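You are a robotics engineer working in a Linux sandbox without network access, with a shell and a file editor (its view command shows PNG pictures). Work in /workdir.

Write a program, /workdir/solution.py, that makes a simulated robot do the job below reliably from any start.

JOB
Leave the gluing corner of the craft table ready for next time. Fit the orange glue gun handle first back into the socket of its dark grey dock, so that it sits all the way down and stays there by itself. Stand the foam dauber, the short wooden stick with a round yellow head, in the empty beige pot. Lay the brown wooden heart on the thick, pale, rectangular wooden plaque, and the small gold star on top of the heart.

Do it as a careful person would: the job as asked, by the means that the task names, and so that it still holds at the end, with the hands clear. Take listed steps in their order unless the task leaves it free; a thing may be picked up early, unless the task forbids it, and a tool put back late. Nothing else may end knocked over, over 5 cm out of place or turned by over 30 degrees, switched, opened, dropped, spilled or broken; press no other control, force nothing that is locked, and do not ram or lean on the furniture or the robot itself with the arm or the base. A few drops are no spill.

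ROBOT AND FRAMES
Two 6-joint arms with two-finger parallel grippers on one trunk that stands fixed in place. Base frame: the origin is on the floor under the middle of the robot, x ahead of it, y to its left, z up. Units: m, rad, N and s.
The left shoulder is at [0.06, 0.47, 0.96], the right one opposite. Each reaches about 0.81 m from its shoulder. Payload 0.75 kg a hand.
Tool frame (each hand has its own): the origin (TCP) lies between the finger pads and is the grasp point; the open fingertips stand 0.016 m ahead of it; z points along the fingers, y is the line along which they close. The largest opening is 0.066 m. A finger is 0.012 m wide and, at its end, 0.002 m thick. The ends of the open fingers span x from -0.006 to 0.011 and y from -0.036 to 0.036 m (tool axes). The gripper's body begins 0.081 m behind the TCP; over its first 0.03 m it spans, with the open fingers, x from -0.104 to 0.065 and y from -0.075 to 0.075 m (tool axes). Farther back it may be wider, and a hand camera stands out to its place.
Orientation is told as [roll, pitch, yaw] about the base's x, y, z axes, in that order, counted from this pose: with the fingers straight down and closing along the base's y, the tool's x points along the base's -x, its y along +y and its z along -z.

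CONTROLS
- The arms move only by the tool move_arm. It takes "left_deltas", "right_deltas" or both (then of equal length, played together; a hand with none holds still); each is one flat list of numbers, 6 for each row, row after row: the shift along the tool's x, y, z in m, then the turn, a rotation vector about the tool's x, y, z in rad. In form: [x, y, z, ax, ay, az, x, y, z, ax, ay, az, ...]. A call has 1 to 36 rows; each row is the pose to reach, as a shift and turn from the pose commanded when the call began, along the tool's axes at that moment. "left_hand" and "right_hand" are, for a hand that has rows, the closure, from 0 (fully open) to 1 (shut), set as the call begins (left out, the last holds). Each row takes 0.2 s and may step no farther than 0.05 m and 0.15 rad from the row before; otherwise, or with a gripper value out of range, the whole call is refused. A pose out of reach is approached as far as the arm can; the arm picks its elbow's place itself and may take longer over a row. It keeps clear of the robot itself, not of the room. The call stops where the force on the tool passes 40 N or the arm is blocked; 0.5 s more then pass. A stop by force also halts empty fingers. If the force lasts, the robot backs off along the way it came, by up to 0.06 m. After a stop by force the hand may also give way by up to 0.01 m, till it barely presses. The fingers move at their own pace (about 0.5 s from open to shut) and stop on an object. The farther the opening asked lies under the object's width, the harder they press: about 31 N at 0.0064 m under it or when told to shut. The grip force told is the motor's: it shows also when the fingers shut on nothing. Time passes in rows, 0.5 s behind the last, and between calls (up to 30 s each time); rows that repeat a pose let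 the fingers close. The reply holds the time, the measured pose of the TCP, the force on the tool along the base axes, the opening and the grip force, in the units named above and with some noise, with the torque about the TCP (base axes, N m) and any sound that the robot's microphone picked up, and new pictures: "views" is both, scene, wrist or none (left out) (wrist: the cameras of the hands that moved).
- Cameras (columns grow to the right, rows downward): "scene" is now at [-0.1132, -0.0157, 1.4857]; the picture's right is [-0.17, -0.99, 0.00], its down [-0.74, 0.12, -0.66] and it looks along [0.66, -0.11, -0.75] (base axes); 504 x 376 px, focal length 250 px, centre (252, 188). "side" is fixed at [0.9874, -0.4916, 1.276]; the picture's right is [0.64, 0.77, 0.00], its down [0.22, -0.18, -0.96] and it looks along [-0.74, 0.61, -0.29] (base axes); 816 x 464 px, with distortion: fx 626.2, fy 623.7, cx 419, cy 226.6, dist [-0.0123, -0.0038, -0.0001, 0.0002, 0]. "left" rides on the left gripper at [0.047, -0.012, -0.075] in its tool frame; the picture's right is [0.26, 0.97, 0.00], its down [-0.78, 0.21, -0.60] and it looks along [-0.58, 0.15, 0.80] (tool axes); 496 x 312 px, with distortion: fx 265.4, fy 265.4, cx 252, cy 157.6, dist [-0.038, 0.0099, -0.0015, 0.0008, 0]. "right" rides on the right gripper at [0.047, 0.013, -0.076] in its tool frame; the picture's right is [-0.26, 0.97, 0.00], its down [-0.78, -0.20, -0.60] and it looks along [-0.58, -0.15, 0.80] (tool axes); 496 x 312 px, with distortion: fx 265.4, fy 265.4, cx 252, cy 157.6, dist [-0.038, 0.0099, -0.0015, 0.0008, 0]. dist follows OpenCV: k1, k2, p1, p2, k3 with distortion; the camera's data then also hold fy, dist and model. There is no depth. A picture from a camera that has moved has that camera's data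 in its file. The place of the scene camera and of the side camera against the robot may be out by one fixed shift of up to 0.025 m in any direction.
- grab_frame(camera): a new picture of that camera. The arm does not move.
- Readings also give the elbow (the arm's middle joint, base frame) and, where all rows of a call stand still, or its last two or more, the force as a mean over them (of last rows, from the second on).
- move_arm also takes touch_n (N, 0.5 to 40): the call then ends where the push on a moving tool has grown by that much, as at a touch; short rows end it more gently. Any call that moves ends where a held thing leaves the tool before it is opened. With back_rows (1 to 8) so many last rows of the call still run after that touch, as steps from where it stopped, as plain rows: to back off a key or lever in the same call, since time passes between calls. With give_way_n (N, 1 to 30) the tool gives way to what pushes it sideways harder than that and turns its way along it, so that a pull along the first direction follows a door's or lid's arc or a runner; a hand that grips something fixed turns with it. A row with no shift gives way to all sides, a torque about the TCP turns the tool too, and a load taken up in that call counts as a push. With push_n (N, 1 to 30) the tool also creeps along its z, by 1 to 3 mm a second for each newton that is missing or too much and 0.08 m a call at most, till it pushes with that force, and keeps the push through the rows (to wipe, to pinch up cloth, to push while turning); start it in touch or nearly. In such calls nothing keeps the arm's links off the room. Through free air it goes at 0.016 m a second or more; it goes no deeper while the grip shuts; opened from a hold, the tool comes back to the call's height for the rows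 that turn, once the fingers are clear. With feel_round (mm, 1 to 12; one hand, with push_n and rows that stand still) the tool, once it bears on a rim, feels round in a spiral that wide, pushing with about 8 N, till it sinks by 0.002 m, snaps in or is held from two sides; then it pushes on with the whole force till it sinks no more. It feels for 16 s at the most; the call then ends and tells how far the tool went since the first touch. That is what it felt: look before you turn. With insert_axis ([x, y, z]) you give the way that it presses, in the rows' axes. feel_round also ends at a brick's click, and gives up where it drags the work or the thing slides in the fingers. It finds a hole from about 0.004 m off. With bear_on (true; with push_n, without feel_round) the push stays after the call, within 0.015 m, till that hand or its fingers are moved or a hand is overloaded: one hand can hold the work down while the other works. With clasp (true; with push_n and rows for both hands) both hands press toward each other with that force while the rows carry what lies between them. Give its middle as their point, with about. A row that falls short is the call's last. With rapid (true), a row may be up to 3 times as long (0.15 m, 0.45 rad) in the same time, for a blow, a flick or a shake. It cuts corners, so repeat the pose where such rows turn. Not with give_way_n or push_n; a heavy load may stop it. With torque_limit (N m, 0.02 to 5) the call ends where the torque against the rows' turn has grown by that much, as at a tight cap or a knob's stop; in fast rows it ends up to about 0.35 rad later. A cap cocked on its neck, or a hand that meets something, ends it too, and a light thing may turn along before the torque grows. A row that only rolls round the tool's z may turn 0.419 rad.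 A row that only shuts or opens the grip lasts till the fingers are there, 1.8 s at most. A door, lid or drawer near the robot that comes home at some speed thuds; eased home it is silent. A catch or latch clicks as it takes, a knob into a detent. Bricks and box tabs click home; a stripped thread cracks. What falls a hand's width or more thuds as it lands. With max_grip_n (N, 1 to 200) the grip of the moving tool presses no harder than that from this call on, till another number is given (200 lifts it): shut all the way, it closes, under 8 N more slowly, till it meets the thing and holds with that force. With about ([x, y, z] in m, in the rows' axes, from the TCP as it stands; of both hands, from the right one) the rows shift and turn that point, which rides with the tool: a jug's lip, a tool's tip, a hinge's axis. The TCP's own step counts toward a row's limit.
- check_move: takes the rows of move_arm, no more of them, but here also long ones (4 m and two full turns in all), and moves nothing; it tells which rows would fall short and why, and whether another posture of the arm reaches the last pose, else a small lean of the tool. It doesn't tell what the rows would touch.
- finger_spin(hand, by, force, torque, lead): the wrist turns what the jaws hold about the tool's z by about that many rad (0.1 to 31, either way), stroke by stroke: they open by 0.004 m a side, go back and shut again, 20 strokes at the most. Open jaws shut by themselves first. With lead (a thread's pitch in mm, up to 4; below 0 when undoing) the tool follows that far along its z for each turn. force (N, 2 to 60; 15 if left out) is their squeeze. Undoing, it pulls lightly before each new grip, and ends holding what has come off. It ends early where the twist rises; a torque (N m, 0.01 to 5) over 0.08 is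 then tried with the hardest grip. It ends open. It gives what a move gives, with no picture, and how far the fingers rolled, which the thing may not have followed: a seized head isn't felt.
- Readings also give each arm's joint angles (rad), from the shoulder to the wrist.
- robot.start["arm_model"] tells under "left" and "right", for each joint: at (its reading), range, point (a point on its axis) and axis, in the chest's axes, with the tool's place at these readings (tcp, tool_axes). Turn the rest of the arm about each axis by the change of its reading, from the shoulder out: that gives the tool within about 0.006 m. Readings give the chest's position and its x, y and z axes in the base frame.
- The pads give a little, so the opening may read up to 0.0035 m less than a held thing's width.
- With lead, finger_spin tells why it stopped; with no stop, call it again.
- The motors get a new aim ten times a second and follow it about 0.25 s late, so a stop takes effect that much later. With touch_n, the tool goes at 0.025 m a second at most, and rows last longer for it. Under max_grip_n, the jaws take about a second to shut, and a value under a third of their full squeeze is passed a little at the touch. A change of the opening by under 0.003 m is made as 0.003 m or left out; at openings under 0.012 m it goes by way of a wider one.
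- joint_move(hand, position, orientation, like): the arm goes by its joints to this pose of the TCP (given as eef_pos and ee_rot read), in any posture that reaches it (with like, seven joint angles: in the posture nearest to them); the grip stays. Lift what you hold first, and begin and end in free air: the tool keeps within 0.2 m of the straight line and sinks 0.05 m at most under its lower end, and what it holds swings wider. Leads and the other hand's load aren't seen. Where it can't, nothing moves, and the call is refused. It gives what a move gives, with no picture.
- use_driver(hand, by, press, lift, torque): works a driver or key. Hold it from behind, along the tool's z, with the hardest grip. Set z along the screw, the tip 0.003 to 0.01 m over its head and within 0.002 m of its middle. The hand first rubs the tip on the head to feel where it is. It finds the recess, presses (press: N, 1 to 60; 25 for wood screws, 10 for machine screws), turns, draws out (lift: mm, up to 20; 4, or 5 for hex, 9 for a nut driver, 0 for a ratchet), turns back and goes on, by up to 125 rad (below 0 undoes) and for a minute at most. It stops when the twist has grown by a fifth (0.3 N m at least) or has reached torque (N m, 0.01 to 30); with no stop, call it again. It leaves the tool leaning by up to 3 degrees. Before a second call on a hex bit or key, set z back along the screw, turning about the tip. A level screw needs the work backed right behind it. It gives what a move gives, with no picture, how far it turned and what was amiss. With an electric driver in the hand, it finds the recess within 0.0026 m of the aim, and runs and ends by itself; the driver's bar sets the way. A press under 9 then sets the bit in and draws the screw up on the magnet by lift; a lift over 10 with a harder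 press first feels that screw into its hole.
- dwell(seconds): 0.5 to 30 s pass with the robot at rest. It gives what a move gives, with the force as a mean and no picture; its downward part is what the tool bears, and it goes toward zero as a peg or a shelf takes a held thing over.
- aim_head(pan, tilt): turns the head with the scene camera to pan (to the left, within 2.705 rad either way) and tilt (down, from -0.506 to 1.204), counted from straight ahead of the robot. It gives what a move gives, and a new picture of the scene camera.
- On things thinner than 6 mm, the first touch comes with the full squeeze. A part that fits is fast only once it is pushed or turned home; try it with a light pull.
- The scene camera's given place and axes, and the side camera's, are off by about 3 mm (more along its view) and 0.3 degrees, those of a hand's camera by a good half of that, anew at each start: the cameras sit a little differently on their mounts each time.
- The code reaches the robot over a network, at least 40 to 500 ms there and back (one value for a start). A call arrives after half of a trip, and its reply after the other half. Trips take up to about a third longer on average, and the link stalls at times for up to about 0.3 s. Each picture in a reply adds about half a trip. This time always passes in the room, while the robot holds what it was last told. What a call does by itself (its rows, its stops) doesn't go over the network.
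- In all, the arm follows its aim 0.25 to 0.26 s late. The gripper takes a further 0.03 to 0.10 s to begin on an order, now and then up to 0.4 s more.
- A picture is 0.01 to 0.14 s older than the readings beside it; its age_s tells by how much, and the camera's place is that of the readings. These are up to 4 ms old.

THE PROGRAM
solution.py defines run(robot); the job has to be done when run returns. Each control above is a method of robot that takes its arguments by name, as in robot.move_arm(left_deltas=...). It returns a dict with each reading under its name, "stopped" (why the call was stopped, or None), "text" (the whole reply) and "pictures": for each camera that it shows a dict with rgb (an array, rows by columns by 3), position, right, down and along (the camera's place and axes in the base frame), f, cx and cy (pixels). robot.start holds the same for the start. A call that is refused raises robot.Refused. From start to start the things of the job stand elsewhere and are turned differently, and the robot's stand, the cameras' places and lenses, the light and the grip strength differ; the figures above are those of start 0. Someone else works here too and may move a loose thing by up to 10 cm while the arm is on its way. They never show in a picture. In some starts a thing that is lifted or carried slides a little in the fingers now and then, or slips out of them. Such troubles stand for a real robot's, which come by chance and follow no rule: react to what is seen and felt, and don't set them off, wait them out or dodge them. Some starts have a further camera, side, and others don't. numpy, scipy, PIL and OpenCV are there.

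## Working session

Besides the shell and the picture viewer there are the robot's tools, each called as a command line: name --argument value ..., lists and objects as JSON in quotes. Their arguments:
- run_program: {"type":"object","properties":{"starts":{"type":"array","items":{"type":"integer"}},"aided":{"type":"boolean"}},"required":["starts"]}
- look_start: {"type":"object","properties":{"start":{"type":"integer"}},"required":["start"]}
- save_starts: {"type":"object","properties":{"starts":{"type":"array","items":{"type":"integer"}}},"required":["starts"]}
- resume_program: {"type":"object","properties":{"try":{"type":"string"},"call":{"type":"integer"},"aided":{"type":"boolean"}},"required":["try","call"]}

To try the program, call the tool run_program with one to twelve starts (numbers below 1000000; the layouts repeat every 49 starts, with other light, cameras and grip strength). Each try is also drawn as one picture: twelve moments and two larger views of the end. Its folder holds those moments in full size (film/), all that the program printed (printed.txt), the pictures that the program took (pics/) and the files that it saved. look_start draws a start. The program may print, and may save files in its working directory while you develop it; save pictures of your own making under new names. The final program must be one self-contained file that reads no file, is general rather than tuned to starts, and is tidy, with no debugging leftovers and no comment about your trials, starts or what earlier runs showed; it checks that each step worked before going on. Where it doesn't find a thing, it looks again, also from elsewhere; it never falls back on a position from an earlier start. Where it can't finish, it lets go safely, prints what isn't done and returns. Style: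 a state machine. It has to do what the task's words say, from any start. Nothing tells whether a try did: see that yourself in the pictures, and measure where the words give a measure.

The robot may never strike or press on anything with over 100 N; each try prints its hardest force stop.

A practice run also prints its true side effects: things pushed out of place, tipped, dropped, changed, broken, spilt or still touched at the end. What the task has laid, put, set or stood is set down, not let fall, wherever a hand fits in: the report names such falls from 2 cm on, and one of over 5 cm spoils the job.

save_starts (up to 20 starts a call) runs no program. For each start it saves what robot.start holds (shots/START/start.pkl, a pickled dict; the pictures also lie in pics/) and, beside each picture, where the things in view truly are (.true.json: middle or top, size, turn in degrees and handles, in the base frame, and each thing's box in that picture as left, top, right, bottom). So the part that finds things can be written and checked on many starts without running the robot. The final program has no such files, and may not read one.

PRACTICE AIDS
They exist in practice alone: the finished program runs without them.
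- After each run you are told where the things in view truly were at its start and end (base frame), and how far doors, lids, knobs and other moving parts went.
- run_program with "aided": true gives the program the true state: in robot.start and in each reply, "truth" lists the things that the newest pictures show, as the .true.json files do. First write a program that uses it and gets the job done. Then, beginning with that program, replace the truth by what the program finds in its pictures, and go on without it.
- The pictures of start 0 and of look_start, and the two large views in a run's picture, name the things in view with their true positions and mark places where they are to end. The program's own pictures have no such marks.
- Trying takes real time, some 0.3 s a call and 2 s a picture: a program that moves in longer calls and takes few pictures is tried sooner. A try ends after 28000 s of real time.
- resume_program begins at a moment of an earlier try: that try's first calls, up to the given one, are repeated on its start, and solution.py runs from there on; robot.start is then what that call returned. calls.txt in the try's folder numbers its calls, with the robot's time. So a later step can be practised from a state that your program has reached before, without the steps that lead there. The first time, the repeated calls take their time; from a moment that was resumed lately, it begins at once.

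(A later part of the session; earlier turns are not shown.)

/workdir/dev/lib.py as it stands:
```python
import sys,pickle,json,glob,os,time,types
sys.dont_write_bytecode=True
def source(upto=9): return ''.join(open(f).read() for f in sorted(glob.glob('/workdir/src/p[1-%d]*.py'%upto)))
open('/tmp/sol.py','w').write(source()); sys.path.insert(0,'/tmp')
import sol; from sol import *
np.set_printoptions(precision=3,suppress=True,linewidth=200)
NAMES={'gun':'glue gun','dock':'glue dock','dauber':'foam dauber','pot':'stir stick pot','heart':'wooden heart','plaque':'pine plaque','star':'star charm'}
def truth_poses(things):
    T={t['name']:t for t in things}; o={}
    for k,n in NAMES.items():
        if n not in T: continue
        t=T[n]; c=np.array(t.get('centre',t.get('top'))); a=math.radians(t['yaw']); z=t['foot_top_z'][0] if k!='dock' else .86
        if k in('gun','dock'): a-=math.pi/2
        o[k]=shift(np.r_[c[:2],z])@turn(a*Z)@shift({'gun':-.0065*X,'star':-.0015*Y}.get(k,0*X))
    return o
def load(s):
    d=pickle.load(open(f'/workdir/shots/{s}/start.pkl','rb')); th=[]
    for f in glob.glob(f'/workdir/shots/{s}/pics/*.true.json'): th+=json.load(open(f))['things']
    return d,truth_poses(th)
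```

```bash
cd /workdir; cat src/p7_job.py; cat dev/wrap.py
```

```text
# ---------------------------------------------------------------------------------- the job

State = enum.Enum('State', 'SURVEY PLAN SEARCH PUSH REACH GRIP CARRY LOWER RELEASE RECOVER INSPECT FINISH')
MOST_TRANSITIONS, MOST_PICKS, MOST_SEARCHES, MOST_LOWERINGS, MOST_INSPECTIONS = 300, 12, 8, 4, 3


class Job:
    """The state machine. Each state is a method that returns the next one."""

    def __init__(self, robot):
        self.world = World(robot.start)
        self.driver = Driver(robot, self.world)
        self.step = self.leg = self.shove = self.seat = self.origin = None
        self.fallen, self.given_up = set(), set()
        self.shunned = {step.thing: [] for step in STEPS}
        self.count = Counter()

    def run(self, state=State.SURVEY):
        for _ in range(MOST_TRANSITIONS):
            if state is State.FINISH:
                break
            try:
                state = getattr(self, state.name.lower())()
            except Setback as setback:
                print(f'{state.name}: {setback}')
                state = State.RECOVER
        self.finish()

    # Looking.

    def look(self, camera, wanted):
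        """Takes a picture; returns the things that it bears out, and those that have moved or are gone.

        A flat thing shows too faintly to be called gone unless it is looked for.
        """
        world, view = self.world, self.driver.picture(camera)
        before = world.things()
        seen = world.see(view, wanted, self.fallen)
        changed = {name for name in world.known - seen - set(world.holder)
                   if (world.is_gone(view, name, 0.25) if name in wanted
                       else SHAPES[name].height > 0.03 and world.is_gone(view, name))}
        for name in seen - set(world.holder):
            if name not in before or norm(world.thing(name)[:3, 3] - before[name][:3, 3]) > 0.025:
                changed.add(name)
            elif camera != 'scene' and world.outline(view, name)[2] > 0.5:
                world.confirmed.add(name)
        world.confirmed -= changed
        return seen, changed

    def free_hands(self, target):
        """The empty hands, the nearer first."""
        return sorted(set(SIDES) - set(self.world.holder.values()), key=lambda side: norm(SHOULDER[side] - target))

    def aim_hand(self, side, target, distance, elevation, avoid=()):
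        """Points a hand's camera at a point; returns whether it found a way to."""
        for tool in itertools.islice(viewpoints(self.world, side, target, distance, elevation, avoid), 3):
            goal = joint_angles(side, tool)
            if find_route(Clutter(self.world, side), self.world.joints(side), goal, OPEN):
                self.driver.travel(side, goal, **{f'{side}_hand': 0.0})
                return True
        return False

    def look_at(self, target, wanted, distance=0.27, avoid=()):
        """Looks at a point with whichever free hand can; returns what look does, and the direction of view."""
        for side in self.free_hands(target):
            if OTHER[side] not in self.world.holder.values():
                self.driver.park(OTHER[side])
            if self.aim_hand(side, target, distance, 55, avoid):
                return *self.look(side, wanted), unit(target - self.world.tool(side)[:3, 3])
        return set(), set(), Z

    def confirm(self, name):
        """Checks a thing from close by, from up to three directions; forgets it if it isn't there."""
        world, tried, misses = self.world, [], 0
        while name in world.known - world.confirmed and len(tried) < 3 and misses < 2:
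            target = apply(world.thing(name), SHAPES[name].solids.points.mean(0))
            seen, changed, direction = self.look_at(target, {name}, 0.19 + SHAPES[name].extent, tried)
            tried.append(direction)
            misses += name in changed - seen
        if name not in world.confirmed:
            world.known.discard(name)
        return name in world.confirmed

    def missing(self):
        """The things whose places aren't sure, and that are still worth seeking."""
        sure = self.world.known & self.world.confirmed | set(self.world.holder)
        return [name for name in SHAPES if name not in sure and self.count['searches', name] < MOST_SEARCHES]

    def overview(self):
        """Looks with the head, the free hands out of its way."""
        for side in self.free_hands(Z):
            self.driver.park(side)
        return self.look('scene', set(SHAPES) - set(self.world.holder))

    # Judging.

    def is_done(self, step):
        world = self.world
        if not {step.thing, step.support} <= world.known or step.thing in world.holder:
            return False
        on_support = inv(world.thing(step.support)) @ world.thing(step.thing)
        off = on_support[:3, 3] - step.seat
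        return (norm(off[:2]) < step.play and abs(off[2]) < 0.005 and on_support[2, 2] > math.cos(12 * DEG)
                and (step.thing != 'gun' or on_support[0, 0] > 0.9))

    def goal(self):
        """Where the held thing is to end, by the latest that is known of its support."""
        return self.seat if self.leg.relay else self.world.thing(self.step.support) @ self.seat

    def backed_off_freely(self, side, tool, opening, most):
        """The tool pose backed off as far as the arm and the things around allow, up to the most."""
        clutter = Clutter(self.world, side)
        for distance in np.arange(most, 0.03, -0.015):
            pose = backed_off(tool, distance)
            if np.isfinite(strain(side, pose, 0.03)) and clutter.gap_at(pose, opening) > 0.012:
                return pose
        return backed_off(tool, 0.04)

    # The states.

    def survey(self):
        for side in SIDES:
            self.driver.park(side)
        self.driver.call('aim_head', pan=0.0, tilt=0.85)
        self.overview()
        for side in SIDES:
            target = np.r_[np.mean(WORK_AREA, 0), TABLE] + 0.15 * SHOULDER[side] * Y - 0.04 * X
            if self.aim_hand(side, target, 0.34, 60):
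                self.look(side, set(SHAPES))
            self.driver.park(side)
        return State.PLAN

    def plan(self):
        if self.missing():
            return State.SEARCH
        open_steps = [step for step in STEPS if not self.is_done(step) and step.thing not in self.given_up]
        if not open_steps:
            return State.INSPECT
        step = self.step = open_steps[0]
        self.count['picks', step.thing] += 1
        if ({step.thing, step.support} <= self.world.known and step.support not in self.given_up
                and self.count['picks', step.thing] <= MOST_PICKS):
            planner = CarryPlanner(self.world, step)
            askew = SHAPES[step.thing].is_flat and self.world.thing(step.thing)[2, 2] < math.cos(8 * DEG)
            self.shove = planner.plan_push() if askew else None
            self.leg = None if self.shove else planner.plan(self.shunned[step.thing])
            if self.leg:
                return State.REACH
            self.shove = self.shove or planner.plan_push()
            if self.shove:
                return State.PUSH
        self.given_up.add(step.thing)
        return State.PLAN

    def search(self):
        """Finds a missing thing: where it was last, with the head, then all over the table's corner."""
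        world, name = self.world, self.missing()[0]
        last = world.thing(name)[:3, 3] if name in world.base else np.r_[np.mean(WORK_AREA, 0), TABLE]
        if not self.confirm(name):
            self.count['searches', name] += 1
            self.overview()
            places = sorted(world.table_points(0.13, 0.0), key=lambda place: norm(place - last))
            for target in [last, *places[:10]]:
                if self.confirm(name):
                    break
                self.look_at(target, {name}, avoid=[-Z] * (self.count['searches', name] % 2 == 0))
                self.fallen |= {name} & set(GRASPS)
        self.count['searches', name] += 0 if self.confirm(name) else 2
        return State.CARRY if world.holder else State.PLAN

    def push(self):
        """Shifts a thing that leans on another, or that can't be grasped where it is."""
        world, name, (side, start, stroke) = self.world, self.step.thing, self.shove
        planned = world.thing(name)
        tool = planned @ start
        self.driver.park(OTHER[side])
        far = self.backed_off_freely(side, tool, OPEN, 0.12)
        self.driver.travel(side, joint_angles(side, far), **{f'{side}_hand': 0.0})
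        self.look(side, {name})
        self.driver.set_fingers(side, 0.0)
        self.driver.arrive(side, backed_off(tool, 0.035), GENTLE, 0.004, 0.005)
        _, changed = self.look(side, {name})
        moved = difference(world.thing(name), planned)[:3]
        if not changed and norm(moved) < 0.01:
            tool = shift(moved) @ tool
            self.driver.arrive(side, tool, SLOW, 0.003, 0.0015)
            self.driver.slide(side, shift(stroke) @ tool, SLOW, learn=False)
            world.put(name, shift(PUSH * unit(stroke)) @ world.thing(name), TUMBLED)
            world.confirmed.discard(name)
            self.fallen.add(name)
        self.driver.slide(side, self.backed_off_freely(side, world.tool(side), 0.0, 0.1), GENTLE)
        return State.PLAN

    def reach(self):
        """Brings the open fingers round the thing by stages, and draws back if it has been moved meanwhile."""
        world, name, (side, grasp, _, _) = self.world, self.step.thing, self.leg
        planned, entry = world.thing(name), entry_pose(name, IDENTITY, grasp)
        self.driver.park(OTHER[side])
        far = self.backed_off_freely(side, planned @ entry, OPEN, 0.15)
        self.driver.travel(side, joint_angles(side, far), **{f'{side}_hand': 0.0})
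        stages = [(backed_off(planned @ entry, 0.065), GENTLE, 0.008, 0.005),
                  (backed_off(planned @ entry, 0.028), GENTLE, 0.003, 0.005),
                  (backed_off(planned @ entry, 0.009), SLOW, 0.002, 0.005)]
        stages += [(planned @ entry, SLOW, 0.003, 0.0022)] * (name == 'heart')
        for stage, (pose, *care) in enumerate(stages):
            seen, changed = self.look(side, {name})
            moved = difference(world.thing(name), planned)
            lost = stage > 1 and name not in seen
            if changed or lost or norm(moved[:3]) > 0.012 or norm(moved[3:]) > 12 * DEG:
                if lost:
                    world.confirmed.discard(name)
                    self.shunned[name].append((side, grasp))
                self.driver.slide(side, far, GENTLE)
                return State.PLAN
            self.driver.arrive(side, world.thing(name) @ inv(planned) @ pose, *care,
                               **{f'{side}_hand': float(1 - GRASPS[name].opening / OPEN)})
        target = world.thing(name) @ grasp
        if name == 'star':
            self.driver.slide(side, shift(-0.001 * Z) @ target, SLOW, learn=False)
        elif norm(self.driver.arrive(side, target, SLOW, 0.003, 0.0022)) > 0.006:
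            raise Setback(f'the fingers are held up on their way round the {name}')
        return State.GRIP

    def grip(self):
        world, name, (side, grasp, _, _) = self.world, self.step.thing, self.leg
        grasps, self.origin = GRASPS[name], world.thing(name)
        self.driver.set_fingers(side, 0.0, grasps.force)
        if name == 'star' and 0.001 < world.opening[side] < 0.007:
            self.topple(side)
        if not grasps.widths[0] < world.opening[side] < grasps.widths[1]:
            self.shunned[name].append((side, grasp))
            self.fallen.add(name)
            raise Setback(f'the fingers have shut to {world.opening[side]:.3f} m, which does not fit the {name}')
        in_hand = inv(world.tool(side)) @ self.origin
        world.hold(name, side, shift(-(in_hand @ grasp)[1, 3] * Y) @ in_hand)
        self.fallen.discard(name)
        self.count['lowerings'] = 0
        self.lift()
        return State.CARRY

    def topple(self, side):
        """Tips over a flat thing that stands on its edge between the fingers."""
        self.driver.set_fingers(side, 0.016)
        self.driver.slide(side, shift(0.014 * Z) @ self.world.tool(side), SLOW)
        self.driver.slide(side, self.world.tool(side) @ shift(0.016 * Y), SLOW)

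    def lift(self):
        """Raises the held thing straight up, clear of its support's rim if it is near that."""
        world, side, step = self.world, self.leg.side, self.step
        thing, support = world.thing(step.thing), world.thing(step.support)
        near = norm(thing[:2, 3] - support[:2, 3]) < 0.035
        top = support[2, 3] + step.seat[2] + step.rim + HOVER if near else TABLE + 0.04
        rise = max(top - apply(thing, SHAPES[step.thing].solids.corners)[:, 2].min(), 0.005)
        self.driver.slide(side, shift(rise * Z) @ world.tool(side), 0.6 * GENTLE)

    def carry(self):
        """Takes the held thing to just over its place."""
        world, step, side = self.world, self.step, self.leg.side
        if self.missing():
            return State.SEARCH
        self.count['lowerings'] += 1
        if self.count['lowerings'] > 3 * MOST_LOWERINGS:
            return State.FINISH
        self.driver.park(OTHER[side])
        world.may_slide(step.thing, 0.6)
        self.look(side, {step.thing})
        planner = CarryPlanner(world, step)
        goals = self.leg.goals if self.leg.relay else goal_poses(step, planner.support)
        grasp = inv(world.in_hand(step.thing))
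        goal = planner.best_end(side, grasp, goals, planner.grasps.release, world.tool(side), least=0.002, slack=0.08)[1]
        if goal is None or step.support not in world.known or self.count['lowerings'] > MOST_LOWERINGS:
            self.shunned[step.thing].append(self.leg[:2])
            goal = planner.best_stop(side, grasp, self.origin)
            self.leg = self.leg._replace(goals=goal[None], relay=True)
        self.seat = goal if self.leg.relay else inv(planner.support) @ goal
        rise = 0.04 if self.leg.relay else step.rim + HOVER
        self.driver.travel(side, joint_angles(side, shift(rise * Z) @ goal @ grasp))
        return State.LOWER

    def lower(self):
        """Sets the held thing down by stages, watched by its own hand and by the other, or else by the head."""
        world, step, side = self.world, self.step, self.leg.side
        name, planned, rim = step.thing, self.goal(), 0.0 if self.leg.relay else step.rim
        wanted, cameras = {name} if self.leg.relay else {name, step.support}, [side]
        middle, distance = (planned[:3, 3] + (rim + 0.04) * Z, 0.27) if step.rim else (planned[:3, 3], 0.23)
        cameras.insert(0, OTHER[side] if self.aim_hand(OTHER[side], middle, distance, 35) else 'scene')
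        tolerance = 0.006 if self.leg.relay else 0.002 if name == 'gun' else 0.003
        for height, leeway in ((rim + 0.016, 2), (rim + 0.007, 1), (rim - 0.012 if rim else 0.003, 1.5)):
            world.may_slide(name, 0.6)
            for camera in cameras:
                self.look(camera, wanted)
            if wanted.intersection(self.missing()) or norm(self.goal()[:3, 3] - planned[:3, 3]) > 0.015:
                self.lift()
                return State.CARRY
            in_hand = world.in_hand(name)
            target = shift(height * Z) @ self.goal() @ inv(in_hand)
            if height > rim:
                self.driver.arrive(side, target, SLOW, leeway * tolerance, 0.004, in_hand[:3, 3])
            else:
                self.driver.slide(side, target, SLOW, learn=False)
                if world.thing(name)[2, 3] > self.goal()[2, 3] + rim - 0.005:
                    raise Setback(f'the {name} has caught on the rim')
        if rim > 0.03:
            self.driver.arrive(side, shift(0.012 * Z) @ self.goal() @ inv(in_hand), 0.6 * GENTLE, 0.003, 0.005, in_hand[:3, 3])
        for depth in (0.002, 0.005):
            self.driver.slide(side, shift(-depth * Z) @ self.goal() @ inv(in_hand), SLOW, learn=False)
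            if world.thing(name)[2, 3] < self.goal()[2, 3] + 0.0015:
                break
        if world.thing(name)[2, 3] > self.goal()[2, 3] + 0.007:
            raise Setback(f'the {name} does not go all the way down')
        return State.RELEASE

    def release(self):
        """Opens the fingers, draws back and looks at the result."""
        world, name, side = self.world, self.step.thing, self.leg.side
        held, goal, opening = world.thing(name), self.goal(), GRASPS[name].release
        yaw = difference(held, goal)[5]
        world.put(name, nudge(goal, np.r_[held[:2, 3] - goal[:2, 3], 0, 0, 0, yaw]), SET_DOWN)
        world.confirmed.discard(name)
        self.driver.set_fingers(side, opening)
        tool = entry_pose(name, world.thing(name), world.tool(side))
        if name == 'heart':
            self.driver.slide(side, shift(0.002 * Z) @ tool, SLOW)
        self.driver.slide(side, backed_off(tool, 0.035), 0.6 * GENTLE)
        self.driver.slide(side, self.backed_off_freely(side, tool, OPEN, 0.13), GENTLE, **{f'{side}_hand': 0.0})
        self.look(side, {name})
        if norm(world.q[OTHER[side]] - PARKED) > 0.2:
            self.look(OTHER[side], {name})
        self.confirm(name)
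        return State.PLAN

    def recover(self):
        """Gets the working hand free again: with its thing, if it still has it."""
        world = self.world
        self.count['recoveries'] += 1
        if self.count['recoveries'] > 30:
            return State.FINISH
        for name, side in list(world.holder.items()):
            if world.opening[side] < GRASPS[name].widths[0]:
                world.put(name, shift(np.r_[world.thing(name)[:2, 3], TABLE]), NEWLY_FOUND)
                world.known.discard(name)
                self.fallen.add(name)
            else:
                self.lift()
                return State.CARRY
        for side in SIDES:
            self.draw_back(side)
        world.confirmed -= {self.step.thing} if self.step else set()
        return State.PLAN if world.overview else State.SURVEY

    def put_back(self, name, side):
        """Sets a held thing down on the table again."""
        world = self.world
        goal = CarryPlanner(world, self.step).best_stop(side, inv(world.in_hand(name)), self.origin)
        tool = goal @ inv(world.in_hand(name))
        self.lift()
        self.driver.park(OTHER[side])
        self.driver.travel(side, joint_angles(side, shift(0.04 * Z) @ tool))
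        self.driver.arrive(side, tool, SLOW, 0.005, 0.003)
        world.put(name, goal, SET_DOWN)

    def draw_back(self, side):
        """Opens an empty hand and takes it up from among the things."""
        tool = self.world.tool(side)
        if tool[2, 3] < TABLE + 0.2:
            self.driver.set_fingers(side, GRASPS[self.step.thing].release if self.step else OPEN)
            self.driver.slide(side, self.backed_off_freely(side, tool, OPEN, 0.1), 0.6 * GENTLE)

    def inspect(self):
        """With the hands clear, checks that what was done still holds."""
        self.count['inspections'] += 1
        self.overview()
        undone = [step for step in STEPS if not self.is_done(step) and step.thing not in self.given_up]
        return State.PLAN if (undone or self.missing()) and self.count['inspections'] < MOST_INSPECTIONS else State.FINISH

    def finish(self):
        """Leaves the hands empty and clear, and says what isn't done."""
        for side in SIDES:
            try:
                for name in [name for name, holder in self.world.holder.items() if holder == side]:
                    self.put_back(name, side)
                self.draw_back(side)
                self.driver.park(side)
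            except Setback as setback:
                print(f'FINISH: {setback}')
        undone = [step.words for step in STEPS if not self.is_done(step)]
        print('Not done: ' + '; '.join(undone) + '.' if undone else 'The gluing corner is ready.')


def run(robot):
    Job(robot).run()

# ======================= development wrapper (not part of the final program) =======================
import faulthandler, pickle, time, sys, builtins, traceback
faulthandler.dump_traceback_later(1500, exit=True)
np.set_printoptions(precision=1, suppress=True, linewidth=220)
_LOG = open('log.txt', 'w', buffering=1); _EV = []; _N = [0]; _T0 = time.time(); _JOB = []
def _log(*a): builtins.print(*a, file=_LOG)
def print(*a): _log('PRINT', *a); builtins.print(*a)
_call = Driver.call
def _c(self, control, **k):
    _N[0] += 1
    if _N[0] > 900: raise SystemExit('too many calls')
    r = _call(self, control, **k); _EV.append(('call', _N[0], control, k, {a: b for a, b in r.items() if a != 'pictures'}))
    if r.get('pictures'): _EV.append(('pic', _N[0], r['pictures']))
    if r.get('stopped'): _log('  STOPPED', r['stopped'])
    return r
Driver.call = _c
_follow = Driver.follow
def _f(self, side, path, pace, **o):
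    q0 = self.world.q[side].copy()
    try: _follow(self, side, path, pace, **o)
    finally:
        r = [e for e in _EV if e[0] == 'call'][-1][4]; q = self.world.q[side]; d = difference(tool_pose(side, q), tool_pose(side, path[-1]))
        _EV.append(('follow', _N[0], side, q0, np.array(path), q.copy(), self.aim[side].copy(), self.lag[side].heading.copy()))
        _log('  %3d t%.0f %s to' % (_N[0], r['time'], side[0]), self.world.tool(side)[:3, 3] * 1000, 'err', d[:3] * 1000, '%.1fdeg' % (norm(d[3:]) / DEG), 'F', np.round(r[side + '_contact_force']).astype(int), 'w %.1f' % (r[side + '_grip_width'] * 1000))
Driver.follow = _f
_sf = Driver.set_fingers
def _s(self, side, opening, force=200):
    try: _sf(self, side, opening, force)
    finally:
        r = [e for e in _EV if e[0] == 'call'][-1][4]; _log('  %3d fingers %s -> %.1f force %s' % (_N[0], side, r[side + '_grip_width'] * 1000, r[side + '_finger_force']), *(truth({'gun': 'glue gun', 'dauber': 'foam', 'heart': 'heart', 'star': 'star'}[_JOB[0].step.thing]) if _JOB[0].step else []))
Driver.set_fingers = _s
_see = World.see
def _w(self, view, wanted, fallen=()):
    def snap(): return {a: copy.deepcopy(b) for a, b in vars(self).items() if a != 'overview'}
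    before = snap(); old = {n: self.thing(n) for n in self.known}; t = time.time(); seen = _see(self, view, wanted, fallen)
    _EV.append(('see', _N[0], view.camera, set(wanted), set(fallen), before, snap(), set(seen))); o = ''
    for n in SHAPES:
        if n not in self.known: continue
        e = self.evidence(view, n)
        if e.share > .1 or n in wanted:
            d = difference(self.thing(n), old[n]) if n in old else None
            o += ' |%s%s %d %d %d%s' % (n[:3].upper() if n in wanted else n[:3], '' if n in seen else '?', *(np.array(e) * 99), ' new %s' % (self.thing(n)[:3, 3] * 1000) if d is None else ' d%.1f,%.1f' % (norm(d[:3]) * 1000, norm(d[3:]) / DEG))
    _log('  %3d SEE %s %.1fs%s' % (_N[0], view.camera, time.time() - t, o))
    return seen
World.see = _w
def _snap(job):
    return pickle.dumps(({a: b for a, b in vars(job.world).items() if a != 'overview'}, (job.driver.aim, {s: vars(l) for s, l in job.driver.lag.items()}),
            {a: (tuple(b) if a == 'leg' and b else STEPS.index(b) if a == 'step' and b else b) for a, b in vars(job).items() if a not in ('world', 'driver')}))
def _events(name):
    import glob
    return pickle.load(open(glob.glob('/workdir/runs/%s*/ev.pkl' % name)[0], 'rb'))
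def _restore(robot, name, n):
    ev = _events(name); job = Job(type('R', (), {'start': ev[0][2]})); job.driver.robot = robot; state = None
    st = [e for e in ev if e[0] == 'state' and e[1] == n]
    if st:
        w, d, j = pickle.loads(st[0][3]); state = State[st[0][2]]; vars(job.world).update(w); job.driver.aim = d[0]; [vars(job.driver.lag[s]).update(d[1][s]) for s in SIDES]; vars(job).update(j)
        job.leg = job.leg and Leg(*job.leg); job.step = None if job.step is None else STEPS[job.step]
    else:
        vars(job.world).update([e for e in ev if e[0] == 'see' and e[1] <= n][-1][6]); job.world.read(robot.start)
        for e in ev:
            if e[0] == 'follow' and e[1] <= n: job.driver.aim[e[2]], job.driver.lag[e[2]].heading = e[6], e[7]; job.driver.lag[e[2]].learn(e[5] - e[6], e[4][-1] - e[3], e[5] - e[3])
    v = [View('scene', e[2]['scene']) for e in ev if e[0] == 'pic' and 'scene' in e[2] and e[1] <= n]
    if v: job.world.overview = v[0]; job.world.prepare(v[0])
    _EV.append(ev[0]); _EV.extend(e for e in ev if e[0] == 'pic' and 'scene' in e[2] and e[1] <= n); _N[0] = n
    return job, state
def truth(word):
    r = [e for e in _EV if e[0] == 'call'][-1][4]
    return [(t['centre'], t['yaw'], t.get('tilt')) for t in r.get('truth', []) if word in t['name'] and 'centre' in t and 'yaw' in t and 'dock' not in t['name']][:1]
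for _st in State:
    def _mk(fn, nm):
        def g(self):
            _log('%s (%.0fs) %s' % (nm, time.time() - _T0, self.step.thing if self.step else ''))
            _EV.append(('state', _N[0], nm, _snap(self)))
            r = fn(self)
            if nm == 'PLAN' and r is State.REACH:
                T = self.world.thing(self.step.thing) @ self.leg.grasp
                _log('  leg', self.step.thing, self.leg.side, 'relay' if self.leg.relay else '', 'tilt %.0f' % (math.acos(-T[2, 2]) / DEG), 'at', self.leg.grasp[:3, 3] * 1000, 'roll %.0f' % (math.asin(T[2, 1]) / DEG), 'q', joint_angles(self.leg.side, T).round(2).tolist())
            return r
        return g
    setattr(Job, _st.name.lower(), _mk(getattr(Job, _st.name.lower()), _st.name))
def run(robot):
    state = None
    if RESUME: job, state = _restore(robot, *RESUME)
    else: job = Job(robot); _EV.append(('start', 0, robot.start))
    _JOB.append(job)
    try:
        if ONLY: ONLY(job)
        else: job.run(*[state] * bool(state))
    except BaseException:
        _log(traceback.format_exc()); raise
    finally:
        for n in job.world.base:
            T = job.world.thing(n); _log('END', n, T[:3, 3] * 1000, 'yaw %.0f tilt %.1f' % (math.atan2(T[1, 0], T[0, 0]) / DEG, math.acos(min(T[2, 2], 1)) / DEG))
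        pickle.dump(_EV, open('ev.pkl', 'wb')); builtins.print('calls', _N[0], 'real %.0fs' % (time.time() - _T0))
ONLY = RESUME = None
```

```bash
cd /workdir; timeout 500 python dev/fake.py 2 3 2>&1 | tail -5; cat dev/lg.sh
```

```text
The gluing corner is ready.
2 calls 163 pics 65 robot 277s cpu 19s
The gluing corner is ready.
3 calls 162 pics 65 robot 275s cpu 27s
#!/bin/bash
# lg.sh RUN from to [keep-regex]
awk -v a=$2 -v b=$3 '{n=$1+0; if (n>0) cur=n; if (cur>=a && cur<=b) print}' /workdir/runs/$1*/log.txt | python -c "
import sys,re
keep='${4:-^$}'
for l in sys.stdin:
    l=re.sub(r' \|([a-z]{3})(\??)[^|\n]*?(?= \||$)',lambda m:m.group(0) if re.search(keep,m.group(1)) else '',l.rstrip())
    print(re.sub(r' +',' ',l)[:200])"
```

run_program --starts '[9,11,12,13,17]' --aided true

```text
start 9: the program ran to its end; ended at 375 s after 136 calls; force stops 0; side effects: none; picture: runs/016_start9/film.png
truly, at the start (base frame, m): glue gun middle [0.57, -0.054, 0.928], turned 180.0 degrees; glue dock top [0.62, 0.1, 0.876], turned -90.0 degrees; foam dauber middle [0.442, 0.032, 0.91], turned 107.0 degrees; stir stick pot middle [0.364, 0.178, 0.9], turned -32.0 degrees; wooden heart middle [0.354, -0.013, 0.865], turned 99.0 degrees; pine plaque middle [0.395, -0.153, 0.867], turned 7.0 degrees; star charm middle [0.515, -0.143, 0.862], turned 5.0 degrees; gold foil seal middle [0.36, 0.27, 0.874], turned 180.0 degrees; gold foil seal middle [0.42, 0.27, 0.874], turned 180.0 degrees; foil seal rack middle [0.42, 0.27, 0.867], turned 180.0 degrees; gold foil seal middle [0.48, 0.27, 0.874], turned 180.0 degrees; glue gun trigger middle [0.57, -0.028, 0.938], turned to -0.0 degrees (shut 0.0, open 15.0); glue gun dock power switch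 middle [0.56, 0.141, 0.879], slid to 0.0 (shut 0.0, open 0.012); glue gun dock middle [0.58, 0.1, 0.881], turned -90.0 degrees; seal embosser lever middle [0.39, 0.515, 0.993], turned to -0.0 degrees (shut 0.0, open 55.0)
truly, at the end (base frame, m): glue gun middle [0.628, -0.057, 0.878], turned -176.0 degrees; glue dock top [0.62, 0.1, 0.876], turned -90.0 degrees; foam dauber middle [0.363, 0.178, 0.914], turned 95.0 degrees; stir stick pot middle [0.364, 0.178, 0.9], turned -32.0 degrees; wooden heart middle [0.399, -0.155, 0.879], turned 86.0 degrees; pine plaque middle [0.398, -0.155, 0.867], turned 6.0 degrees; star charm middle [0.4, -0.156, 0.886], turned -4.0 degrees; seal embosser lever middle [0.39, 0.515, 0.993], turned to -0.0 degrees (shut 0.0, open 55.0); seal embosser middle [0.39, 0.47, 0.888], turned 0.0 degrees; gold foil seal middle [0.36, 0.27, 0.874], turned 180.0 degrees; gold foil seal middle [0.42, 0.27, 0.874], turned 180.0 degrees; foil seal rack middle [0.42, 0.27, 0.867], turned 180.0 degrees; gold foil seal middle [0.48, 0.27, 0.874], turned 180.0 degrees
truly, parts that move: glue gun trigger turns from 0 (shut) to 15 (open) degrees: -0 at the start, -0 to -0 on the way, -0 at the end; glue gun dock power switch slides from 0 (shut) to 12 (open) mm: 0 at the start, 0 to 0 on the way, 0 at the end; seal embosser lever turns from 0 (shut) to 55 (open) degrees: -0 at the start, -0 to -0 on the way, -0 at the end
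GRIP: the right arm was stopped: stopped in row 10 (right hand): the held thing left the tool; the commanded pose is now the measured one
Not done: the glue gun in its dock.
calls 136 real 568s

start 11: the program crashed; ended at 843 s after 207 calls; force stops 0; side effects: glue gun is still touched; picture: runs/016_start11/film.png
truly, at the start (base frame, m): glue gun middle [0.57, -0.053, 0.928], turned -180.0 degrees; glue dock top [0.62, 0.1, 0.876], turned -90.0 degrees; foam dauber middle [0.35, 0.096, 0.91], turned -156.0 degrees; stir stick pot middle [0.389, 0.179, 0.9], turned -25.0 degrees; wooden heart middle [0.5, -0.06, 0.865], turned -87.0 degrees; pine plaque middle [0.38, -0.145, 0.867], turned 78.0 degrees; star charm middle [0.585, -0.182, 0.862], turned -31.0 degrees; gold foil seal middle [0.36, 0.27, 0.874], turned -180.0 degrees; gold foil seal middle [0.42, 0.27, 0.874], turned -180.0 degrees; foil seal rack middle [0.42, 0.27, 0.867], turned -180.0 degrees; glue gun trigger middle [0.57, -0.027, 0.938], turned to -0.0 degrees (shut 0.0, open 15.0); gold foil seal middle [0.48, 0.27, 0.874], turned -180.0 degrees; glue gun dock power switch middle [0.56, 0.141, 0.879], slid to 0.0 (shut 0.0, open 0.012); glue gun dock middle [0.58, 0.1, 0.881], turned -90.0 degrees
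truly, at the end (base frame, m): glue gun middle [0.209, 0.021, 0.758], turned 113.0 degrees; glue dock top [0.62, 0.1, 0.876], turned -90.0 degrees; foam dauber middle [0.388, 0.178, 0.914], turned -151.0 degrees; stir stick pot middle [0.389, 0.179, 0.9], turned -25.0 degrees; wooden heart middle [0.5, -0.06, 0.865], turned -87.0 degrees; pine plaque middle [0.38, -0.145, 0.867], turned 78.0 degrees; star charm middle [0.585, -0.182, 0.862], turned -31.0 degrees; seal embosser lever middle [0.39, 0.515, 0.993], turned to -0.0 degrees (shut 0.0, open 55.0); glue gun dock middle [0.58, 0.1, 0.881], turned -90.0 degrees; glue gun dock power switch middle [0.56, 0.141, 0.879], slid to 0.0 (shut 0.0, open 0.012); glue gun trigger middle [0.234, 0.033, 0.754], turned to -0.0 degrees (shut 0.0, open 15.0); glue gun dock cord middle [0.779, 0.037, 0.918]; seal embosser middle [0.39, 0.47, 0.888], turned 0.0 degrees; gold foil seal middle [0.48, 0.27, 0.874], turned -180.0 degrees; gold foil seal middle [0.42, 0.27, 0.874], turned -180.0 degrees; greeting card middle [0.637, 0.235, 0.874], turned -180.0 degrees
truly, parts that move: glue gun trigger turns from 0 (shut) to 15 (open) degrees: -0 at the start, -0 to -0 on the way, -0 at the end; glue gun dock power switch slides from 0 (shut) to 12 (open) mm: 0 at the start, 0 to 0 on the way, 0 at the end; seal embosser lever turns from 0 (shut) to 55 (open) degrees: -0 at the start, -0 to -0 on the way, -0 at the end; roller embosser crank turns from 0 (shut) to 360 (open) degrees: 0 at the start, 0 to 0 on the way, 0 at the end
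CARRY: the left arm was stopped: stopped in row 8 (left hand): the held thing left the tool; the commanded pose is now the measured one
Timeout (0:25:00)!
Thread 0x00007ff7bcca4780 (most recent call first):
  File "solution.py", line 1503 in call
  File "solution.py", line 1999 in _c
  File "solution.py", line 1519 in send
  File "solution.py", line 1513 in picture
  File "solution.py", line 1631 in look
  File "solution.py", line 1801 in reach
  File "solution.py", line 2061 in g
  File "solution.py", line 1618 in run
  File "solution.py", line 2075 in run
  File "<frozen runpy>", line 88 in _run_code
  File "<frozen runpy>", line 203 in _run_module_as_main

start 12: the program ran to its end; ended at 364 s after 165 calls; force stops 0; side effects: none; picture: runs/016_start12/film.png
truly, at the start (base frame, m): glue gun middle [0.507, -0.229, 0.928], turned 135.0 degrees; glue dock top [0.651, -0.156, 0.876], turned -135.0 degrees; foam dauber middle [0.536, -0.014, 0.91], turned 135.0 degrees; stir stick pot middle [0.53, 0.091, 0.9], turned -27.0 degrees; wooden heart middle [0.431, -0.039, 0.865], turned -22.0 degrees; pine plaque middle [0.308, -0.14, 0.867], turned -126.0 degrees; star charm middle [0.415, -0.216, 0.862], turned -170.0 degrees; glue gun trigger middle [0.525, -0.21, 0.938], turned to -0.0 degrees (shut 0.0, open 15.0); glue gun dock middle [0.622, -0.127, 0.881], turned -135.0 degrees; glue gun dock power switch middle [0.637, -0.084, 0.879], slid to 0.0 (shut 0.0, open 0.012); seal embosser lever middle [0.782, 0.301, 0.993], turned to -0.0 degrees (shut 0.0, open 55.0); gold foil seal middle [0.587, 0.148, 0.874], turned 135.0 degrees
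truly, at the end (base frame, m): glue gun middle [0.648, -0.151, 0.944], turned -134.0 degrees; glue dock top [0.651, -0.156, 0.876], turned -135.0 degrees; foam dauber middle [0.531, 0.09, 0.914], turned 152.0 degrees; stir stick pot middle [0.53, 0.091, 0.9], turned -27.0 degrees; wooden heart middle [0.313, -0.141, 0.879], turned -15.0 degrees; pine plaque middle [0.308, -0.14, 0.867], turned -126.0 degrees; star charm middle [0.312, -0.14, 0.886], turned -160.0 degrees
truly, parts that move: glue gun trigger turns from 0 (shut) to 15 (open) degrees: -0 at the start, -0 to -0 on the way, -0 at the end; glue gun dock power switch slides from 0 (shut) to 12 (open) mm: 0 at the start, 0 to 0 on the way, 0 at the end; seal embosser lever turns from 0 (shut) to 55 (open) degrees: -0 at the start, -0 to -0 on the way, -0 at the end
The gluing corner is ready.
calls 165 real 555s

start 13: the program ran to its end; ended at 434 s after 178 calls; force stops 0; side effects: none; picture: runs/016_start13/film.png
truly, at the start (base frame, m): glue gun middle [0.507, -0.229, 0.928], turned 135.0 degrees; glue dock top [0.651, -0.156, 0.876], turned -135.0 degrees; foam dauber middle [0.504, -0.042, 0.91], turned 27.0 degrees; stir stick pot middle [0.513, 0.077, 0.9], turned 170.0 degrees; wooden heart middle [0.414, 0.006, 0.865], turned -86.0 degrees; pine plaque middle [0.325, -0.137, 0.867], turned 35.0 degrees; star charm middle [0.433, -0.194, 0.862], turned 140.0 degrees; glue gun trigger middle [0.525, -0.21, 0.938], turned to -0.0 degrees (shut 0.0, open 15.0); gold foil seal middle [0.587, 0.148, 0.874], turned 135.0 degrees; gold foil seal middle [0.629, 0.106, 0.874], turned 135.0 degrees; foil seal rack middle [0.629, 0.106, 0.867], turned 135.0 degrees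; glue gun dock middle [0.622, -0.127, 0.881], turned -135.0 degrees; glue gun dock power switch middle [0.637, -0.084, 0.879], slid to 0.0 (shut 0.0, open 0.012)
truly, at the end (base frame, m): glue gun middle [0.646, -0.149, 0.944], turned -133.0 degrees; glue dock top [0.651, -0.156, 0.876], turned -135.0 degrees; foam dauber middle [0.513, 0.075, 0.914], turned 47.0 degrees; stir stick pot middle [0.513, 0.077, 0.9], turned 170.0 degrees; wooden heart middle [0.331, -0.131, 0.879], turned -85.0 degrees; pine plaque middle [0.325, -0.137, 0.867], turned 35.0 degrees; star charm middle [0.33, -0.131, 0.886], turned 160.0 degrees
truly, parts that move: glue gun trigger turns from 0 (shut) to 15 (open) degrees: -0 at the start, -0 to -0 on the way, -0 at the end; glue gun dock power switch slides from 0 (shut) to 12 (open) mm: 0 at the start, 0 to 0 on the way, 0 at the end; seal embosser lever turns from 0 (shut) to 55 (open) degrees: -0 at the start, -0 to -0 on the way, -0 at the end
The gluing corner is ready.
calls 178 real 647s

start 17: the program ran to its end; ended at 398 s after 172 calls; force stops 0; side effects: none; picture: runs/016_start17/film.png
truly, at the start (base frame, m): glue gun middle [0.57, -0.003, 0.928], turned -180.0 degrees; glue dock top [0.62, 0.15, 0.876], turned -90.0 degrees; foam dauber middle [0.317, 0.208, 0.91], turned -169.0 degrees; stir stick pot middle [0.396, 0.174, 0.9], turned -89.0 degrees; wooden heart middle [0.396, 0.055, 0.865], turned 9.0 degrees; pine plaque middle [0.396, -0.11, 0.867], turned -91.0 degrees; star charm middle [0.478, -0.055, 0.862], turned -80.0 degrees; gold foil seal middle [0.36, 0.32, 0.874], turned -180.0 degrees; gold foil seal middle [0.42, 0.32, 0.874], turned -180.0 degrees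; foil seal rack middle [0.42, 0.32, 0.867], turned -180.0 degrees; gold foil seal middle [0.48, 0.32, 0.874], turned -180.0 degrees; glue gun dock power switch middle [0.56, 0.191, 0.879], slid to 0.0 (shut 0.0, open 0.012); glue gun trigger middle [0.57, 0.023, 0.938], turned to -0.0 degrees (shut 0.0, open 15.0); glue gun dock middle [0.58, 0.15, 0.881], turned -90.0 degrees; seal embosser lever middle [0.39, 0.565, 0.993], turned to -0.0 degrees (shut 0.0, open 55.0); greeting card middle [0.637, 0.285, 0.874], turned -180.0 degrees
truly, at the end (base frame, m): glue gun middle [0.615, 0.151, 0.944], turned -90.0 degrees; glue dock top [0.62, 0.15, 0.876], turned -90.0 degrees; foam dauber middle [0.397, 0.173, 0.914], turned -172.0 degrees; stir stick pot middle [0.396, 0.174, 0.9], turned -89.0 degrees; wooden heart middle [0.396, -0.11, 0.879], turned 19.0 degrees; pine plaque middle [0.396, -0.11, 0.867], turned -91.0 degrees; star charm middle [0.396, -0.11, 0.886], turned -76.0 degrees; seal embosser lever middle [0.39, 0.565, 0.993], turned to -0.0 degrees (shut 0.0, open 55.0); seal embosser middle [0.39, 0.52, 0.888], turned 0.0 degrees; gold foil seal middle [0.36, 0.32, 0.874], turned -180.0 degrees; gold foil seal middle [0.42, 0.32, 0.874], turned -180.0 degrees; foil seal rack middle [0.42, 0.32, 0.867], turned -180.0 degrees; gold foil seal middle [0.48, 0.32, 0.874], turned -180.0 degrees
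truly, parts that move: glue gun dock power switch slides from 0 (shut) to 12 (open) mm: 0 at the start, 0 to 0 on the way, 0 at the end; glue gun trigger turns from 0 (shut) to 15 (open) degrees: -0 at the start, -0 to -0 on the way, -0 at the end; seal embosser lever turns from 0 (shut) to 55 (open) degrees: -0 at the start, -0 to -0 on the way, -0 at the end; roller embosser crank turns from 0 (shut) to 360 (open) degrees: 0 at the start, 0 to 0 on the way, 0 at the end
The gluing corner is ready.
calls 172 real 567s
```

```bash
cd /workdir; dev/lg.sh 016_start9 0 60 'gun' | cut -c1-190
```

```text
SURVEY (0s)
 1 t4 l to [ 300. 473. 1196.5] err [-4.6 3. 0.7] 1.3deg F [13 -2 11] w 66.0
 2 t8 r to [ 302.1 -474.6 1195.7] err [-2.5 -4.6 -0.1] 1.0deg F [12 0 10] w 66.0
 4 SEE scene 15.7s |DOC 94 84 90 new [621.3 96.1 860. ] |GUN 99 66 91 new [566.6 -66.7 860. ] |HEA 99 92 99 new [351.9 -18.3 860. ] |POT 99 71 99 new [364.3 178.2 860. ] |DAU 99 87 99 new [4
 5 t23 l to [ 373.4 159.5 1078.9] err [1.2 1.2 1.8] 0.6deg F [-13 10 -6] w 66.0
 6 SEE left 1.0s |DOC 99 80 89 d2.2,0.3 |GUN 99 53 90 d5.5,0.7 |HEA 62 75 72 d2.8,0.4 |POT 74 65 99 d1.5,8.1 |DAU 99 53 99 d2.0,1.2 |PLA? 0 0 0 d2.1,0.1 |STA? 99 39 68 d2.1,0.0
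 7 t28 l to [ 300.9 473.5 1196.9] err [-3.5 3.5 1.2] 0.8deg F [14 -1 12] w 66.0
 8 t32 r to [ 372. -157.5 1076.3] err [-0.8 1. -1.2] 0.6deg F [-12 -11 -6] w 66.0
 9 SEE right 0.9s |DOC 67 81 97 d0.6,0.3 |GUN 99 61 96 d2.2,0.1 |HEA 83 79 99 d0.4,0.1 |POT? 0 0 0 d0.9,0.0 |DAU 45 70 99 d0.4,1.2 |PLA 77 64 99 d3.6,0.9 |STA? 99 21 43 d1.6,0.1
 10 t38 r to [ 299.6 -476.9 1198.8] err [-4.7 -6.9 3.1] 0.7deg F [11 0 8] w 66.0
PLAN (60s)
SEARCH (60s)
 11 t43 r to [ 459.2 -138.2 986.6] err [-0.2 2.1 0.1] 0.7deg F [ 1 -1 6] w 66.0
 12 SEE right 1.0s |gun 91 72 99 d0.6,0.3 |STA? 99 21 45 d0.6,0.0
 13 t51 r to [462.3 -30. 996.9] err [ 0.5 -2.1 -5.3] 0.4deg F [2 2 4] w 66.0
 14 SEE right 1.0s |gun 66 72 95 d1.1,0.2 |STA 99 78 99 d82.8,17.7
 15 t58 r to [ 562.6 -238.1 990. ] err [-0.3 -0.2 4.6] 0.7deg F [-2 -1 4] w 66.0
 16 SEE right 0.3s |gun 72 62 98 d0.5,0.4 |STA 99 79 0 d0.3,0.3
PLAN (88s)
 leg gun right relay tilt 46 at [ 1. 1.4 121.8] roll -24 q [0.55, 0.66, 1.05, 0.59, 0.83, -1.5]
REACH (91s) gun
 18 t72 r to [ 513.3 -120.3 1112.2] err [ 1.4 -0.5 2.7] 0.9deg F [ 4 2 -4] w 66.0
 19 SEE right 0.2s |GUN? 20 31 93 d0.0,0.0
 20 t77 r to [ 542.1 -85.8 1036.9] err [-0.9 2.1 -0.2] 0.7deg F [-18 -10 -3] w 66.0
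 21 SEE right 0.1s |GUN 37 58 97 d0.0,0.0
 22 t80 r to [ 556.4 -73.4 1005.1] err [-0. 0.4 -0.7] 0.3deg F [-14 -8 0] w 66.0
 23 SEE right 0.1s |GUN 41 51 99 d0.1,0.0
 24 t84 r to [563.8 -67.3 989.4] err [ 0.3 -0.6 -0.1] 0.1deg F [-18 -11 -2] w 66.0
 25 t86 r to [566.2 -64.1 982.1] err [-0.5 -0.8 0.2] 0.1deg F [-16 -10 0] w 66.0
GRIP (123s) gun
 26 fingers right -> 37.3 force 32.9 ([0.572, -0.053, 0.929], -179.0, 3)
 STOPPED stopped in row 10 (right hand): the held thing left the tool; the commanded pose is now the measured one
 27 t91 r to [ 565.8 -61.6 1016.2] err [-0.1 1. -6.9] 0.9deg F [-4 -2 -1] w 0.0
PRINT GRIP: the right arm was stopped: stopped in row 10 (right hand): the held thing left the tool; the commanded pose is now the measured one
RECOVER (131s) gun
 28 fingers right -> 65.8 force 0.1 ([0.628, -0.057, 0.878], -176.0, 89)
 29 t97 r to [ 530.9 -100.7 1101.3] err [ 0.7 -1.6 -0.6] 0.3deg F [18 10 2] w 65.8
PLAN (139s) gun
SEARCH (139s) gun
 30 t102 r to [ 298.5 -474.1 1199.6] err [-5.9 -4. 4. ] 1.7deg F [12 1 10] w 65.8
 31 SEE scene 9.0s |DOC 94 86 94 d0.2,0.0 |GUN 99 76 53 new [564. -72.1 875. ] |HEA 99 94 99 d0.1,0.0 |POT 99 69 99 d0.2,0.0 |DAU 99 86 99 d0.2,0.1 |PLA 99 77 99 d0.2,0.0 |STA 99 66 9 d0.1,0
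 32 t116 r to [ 551.7 -118.1 1036.6] err [0.1 2.2 5.9] 0.8deg F [-8 -4 1] w 65.8
 33 SEE right 7.4s |GUN? 91 37 3 d0.0,0.0
 34 t130 r to [ 662.4 -185.2 1027.8] err [ 2.4 -1.6 -1.9] 0.6deg F [3 0 3] w 65.8
 35 SEE right 4.5s |GUN 99 75 51 d4.4,0.7
PLAN (197s) gun
PLAN (198s) gun
 leg dauber left tilt 30 at [-0.2 0.3 94.7] roll -0 q [-0.8, 0.5, 1.3, -0.22, 0.86, 0.45]
REACH (201s) dauber
 37 t146 r to [ 296.3 -474.7 1196.9] err [-8.1 -4.5 1.3] 1.1deg F [12 1 10] w 65.8
 38 t150 l to [ 422. 64.6 1095.4] err [-2.2 0. -4.4] 0.5deg F [-13 12 -6] w 66.0
 39 SEE left 0.2s |gun 92 65 79 d0.2,0.0 |DAU? 0 0 0 d0.2,0.0
 40 t154 l to [ 434.1 43.1 1018.7] err [ 0.9 -1.7 1.2] 0.5deg F [ 1 -1 5] w 58.0
 41 SEE left 0.2s |gun 68 61 88 d0.3,0.2 |DAU 28 65 96 d0.4,0.1
 42 t158 l to [437.2 36.7 981. ] err [ 0.3 0.2 -0.8] 0.2deg F [ 3 -3 7] w 58.0
 43 SEE left 0.2s |gun 41 73 94 d0.2,0.1 |DAU 50 81 99 d0.3,0.2
 44 t162 l to [438.5 32.1 963.4] err [-0.3 0. -0. ] 0.1deg F [ 4 -2 7] w 58.0
 45 t164 l to [438.2 29.7 953.3] err [-1.7 -0.4 -1.5] 0.5deg F [0 2 3] w 58.0
GRIP (237s) dauber
 46 fingers left -> 14.3 force 32.9 ([0.441, 0.031, 0.91], 107.0, 1)
 47 t169 l to [439.4 30.8 990.2] err [ 1. 1.1 -2.4] 0.7deg F [ -1 1 -10] w 14.3
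CARRY (244s) dauber
 48 SEE left 0.2s |gun 41 64 94 d0.1,0.1 |DAU 49 97 98 d0.9,1.2
 49 t174 l to [ 361.8 182.6 1061. ] err [0.1 2.2 6.1] 1.1deg F [12 -8 3] w 14.3
LOWER (253s) dauber
 50 t179 r to [ 320.9 25.4 1070.6] err [-2.5 -1.7 -1.1] 1.3deg F [-12 -14 -5] w 65.8
 51 SEE right 0.1s |POT 99 67 98 d0.5,0.1 |DAU 69 72 99 d3.8,2.1
 52 SEE left 0.1s |gun 27 54 84 d0.2,0.0 |POT? 0 0 0 d0.3,0.2 |DAU 48 88 87 d2.3,1.5
 53 t184 l to [ 362.5 176.9 1043.7] err [ 0.2 -2.5 -4.9] 0.8deg F [0 1 6] w 14.3
 54 t186 l to [ 362.3 178.4 1049.5] err [-0.1 -1. 0.9] 0.1deg F [ 14 -10 4] w 14.3
 55 SEE right 0.1s |POT 80 71 88 d0.2,0.0 |DAU 70 68 99 d2.6,1.6
 56 SEE left 0.1s |gun 20 40 99 d0.1,0.0 |POT? 0 0 0 d0.2,0.1 |DAU 48 87 97 d1.4,0.9
 57 t191 l to [ 362.8 180.8 1038.7] err [ 0.4 1.4 -1.4] 0.3deg F [-1 0 4] w 14.3
 58 SEE right 0.1s |POT 80 65 80 d0.1,0.0 |DAU 70 72 99 d0.5,0.3
 59 SEE left 0.2s |gun? 13 59 59 d0.1,0.0 |POT? 0 0 0 d0.1,0.0 |DAU 47 94 95 d0.2,0.8
 60 t196 l to [ 363.8 181. 1020.9] err [1.1 1. 0.1] 0.4deg F [ 3 -1 6] w 14.3
```

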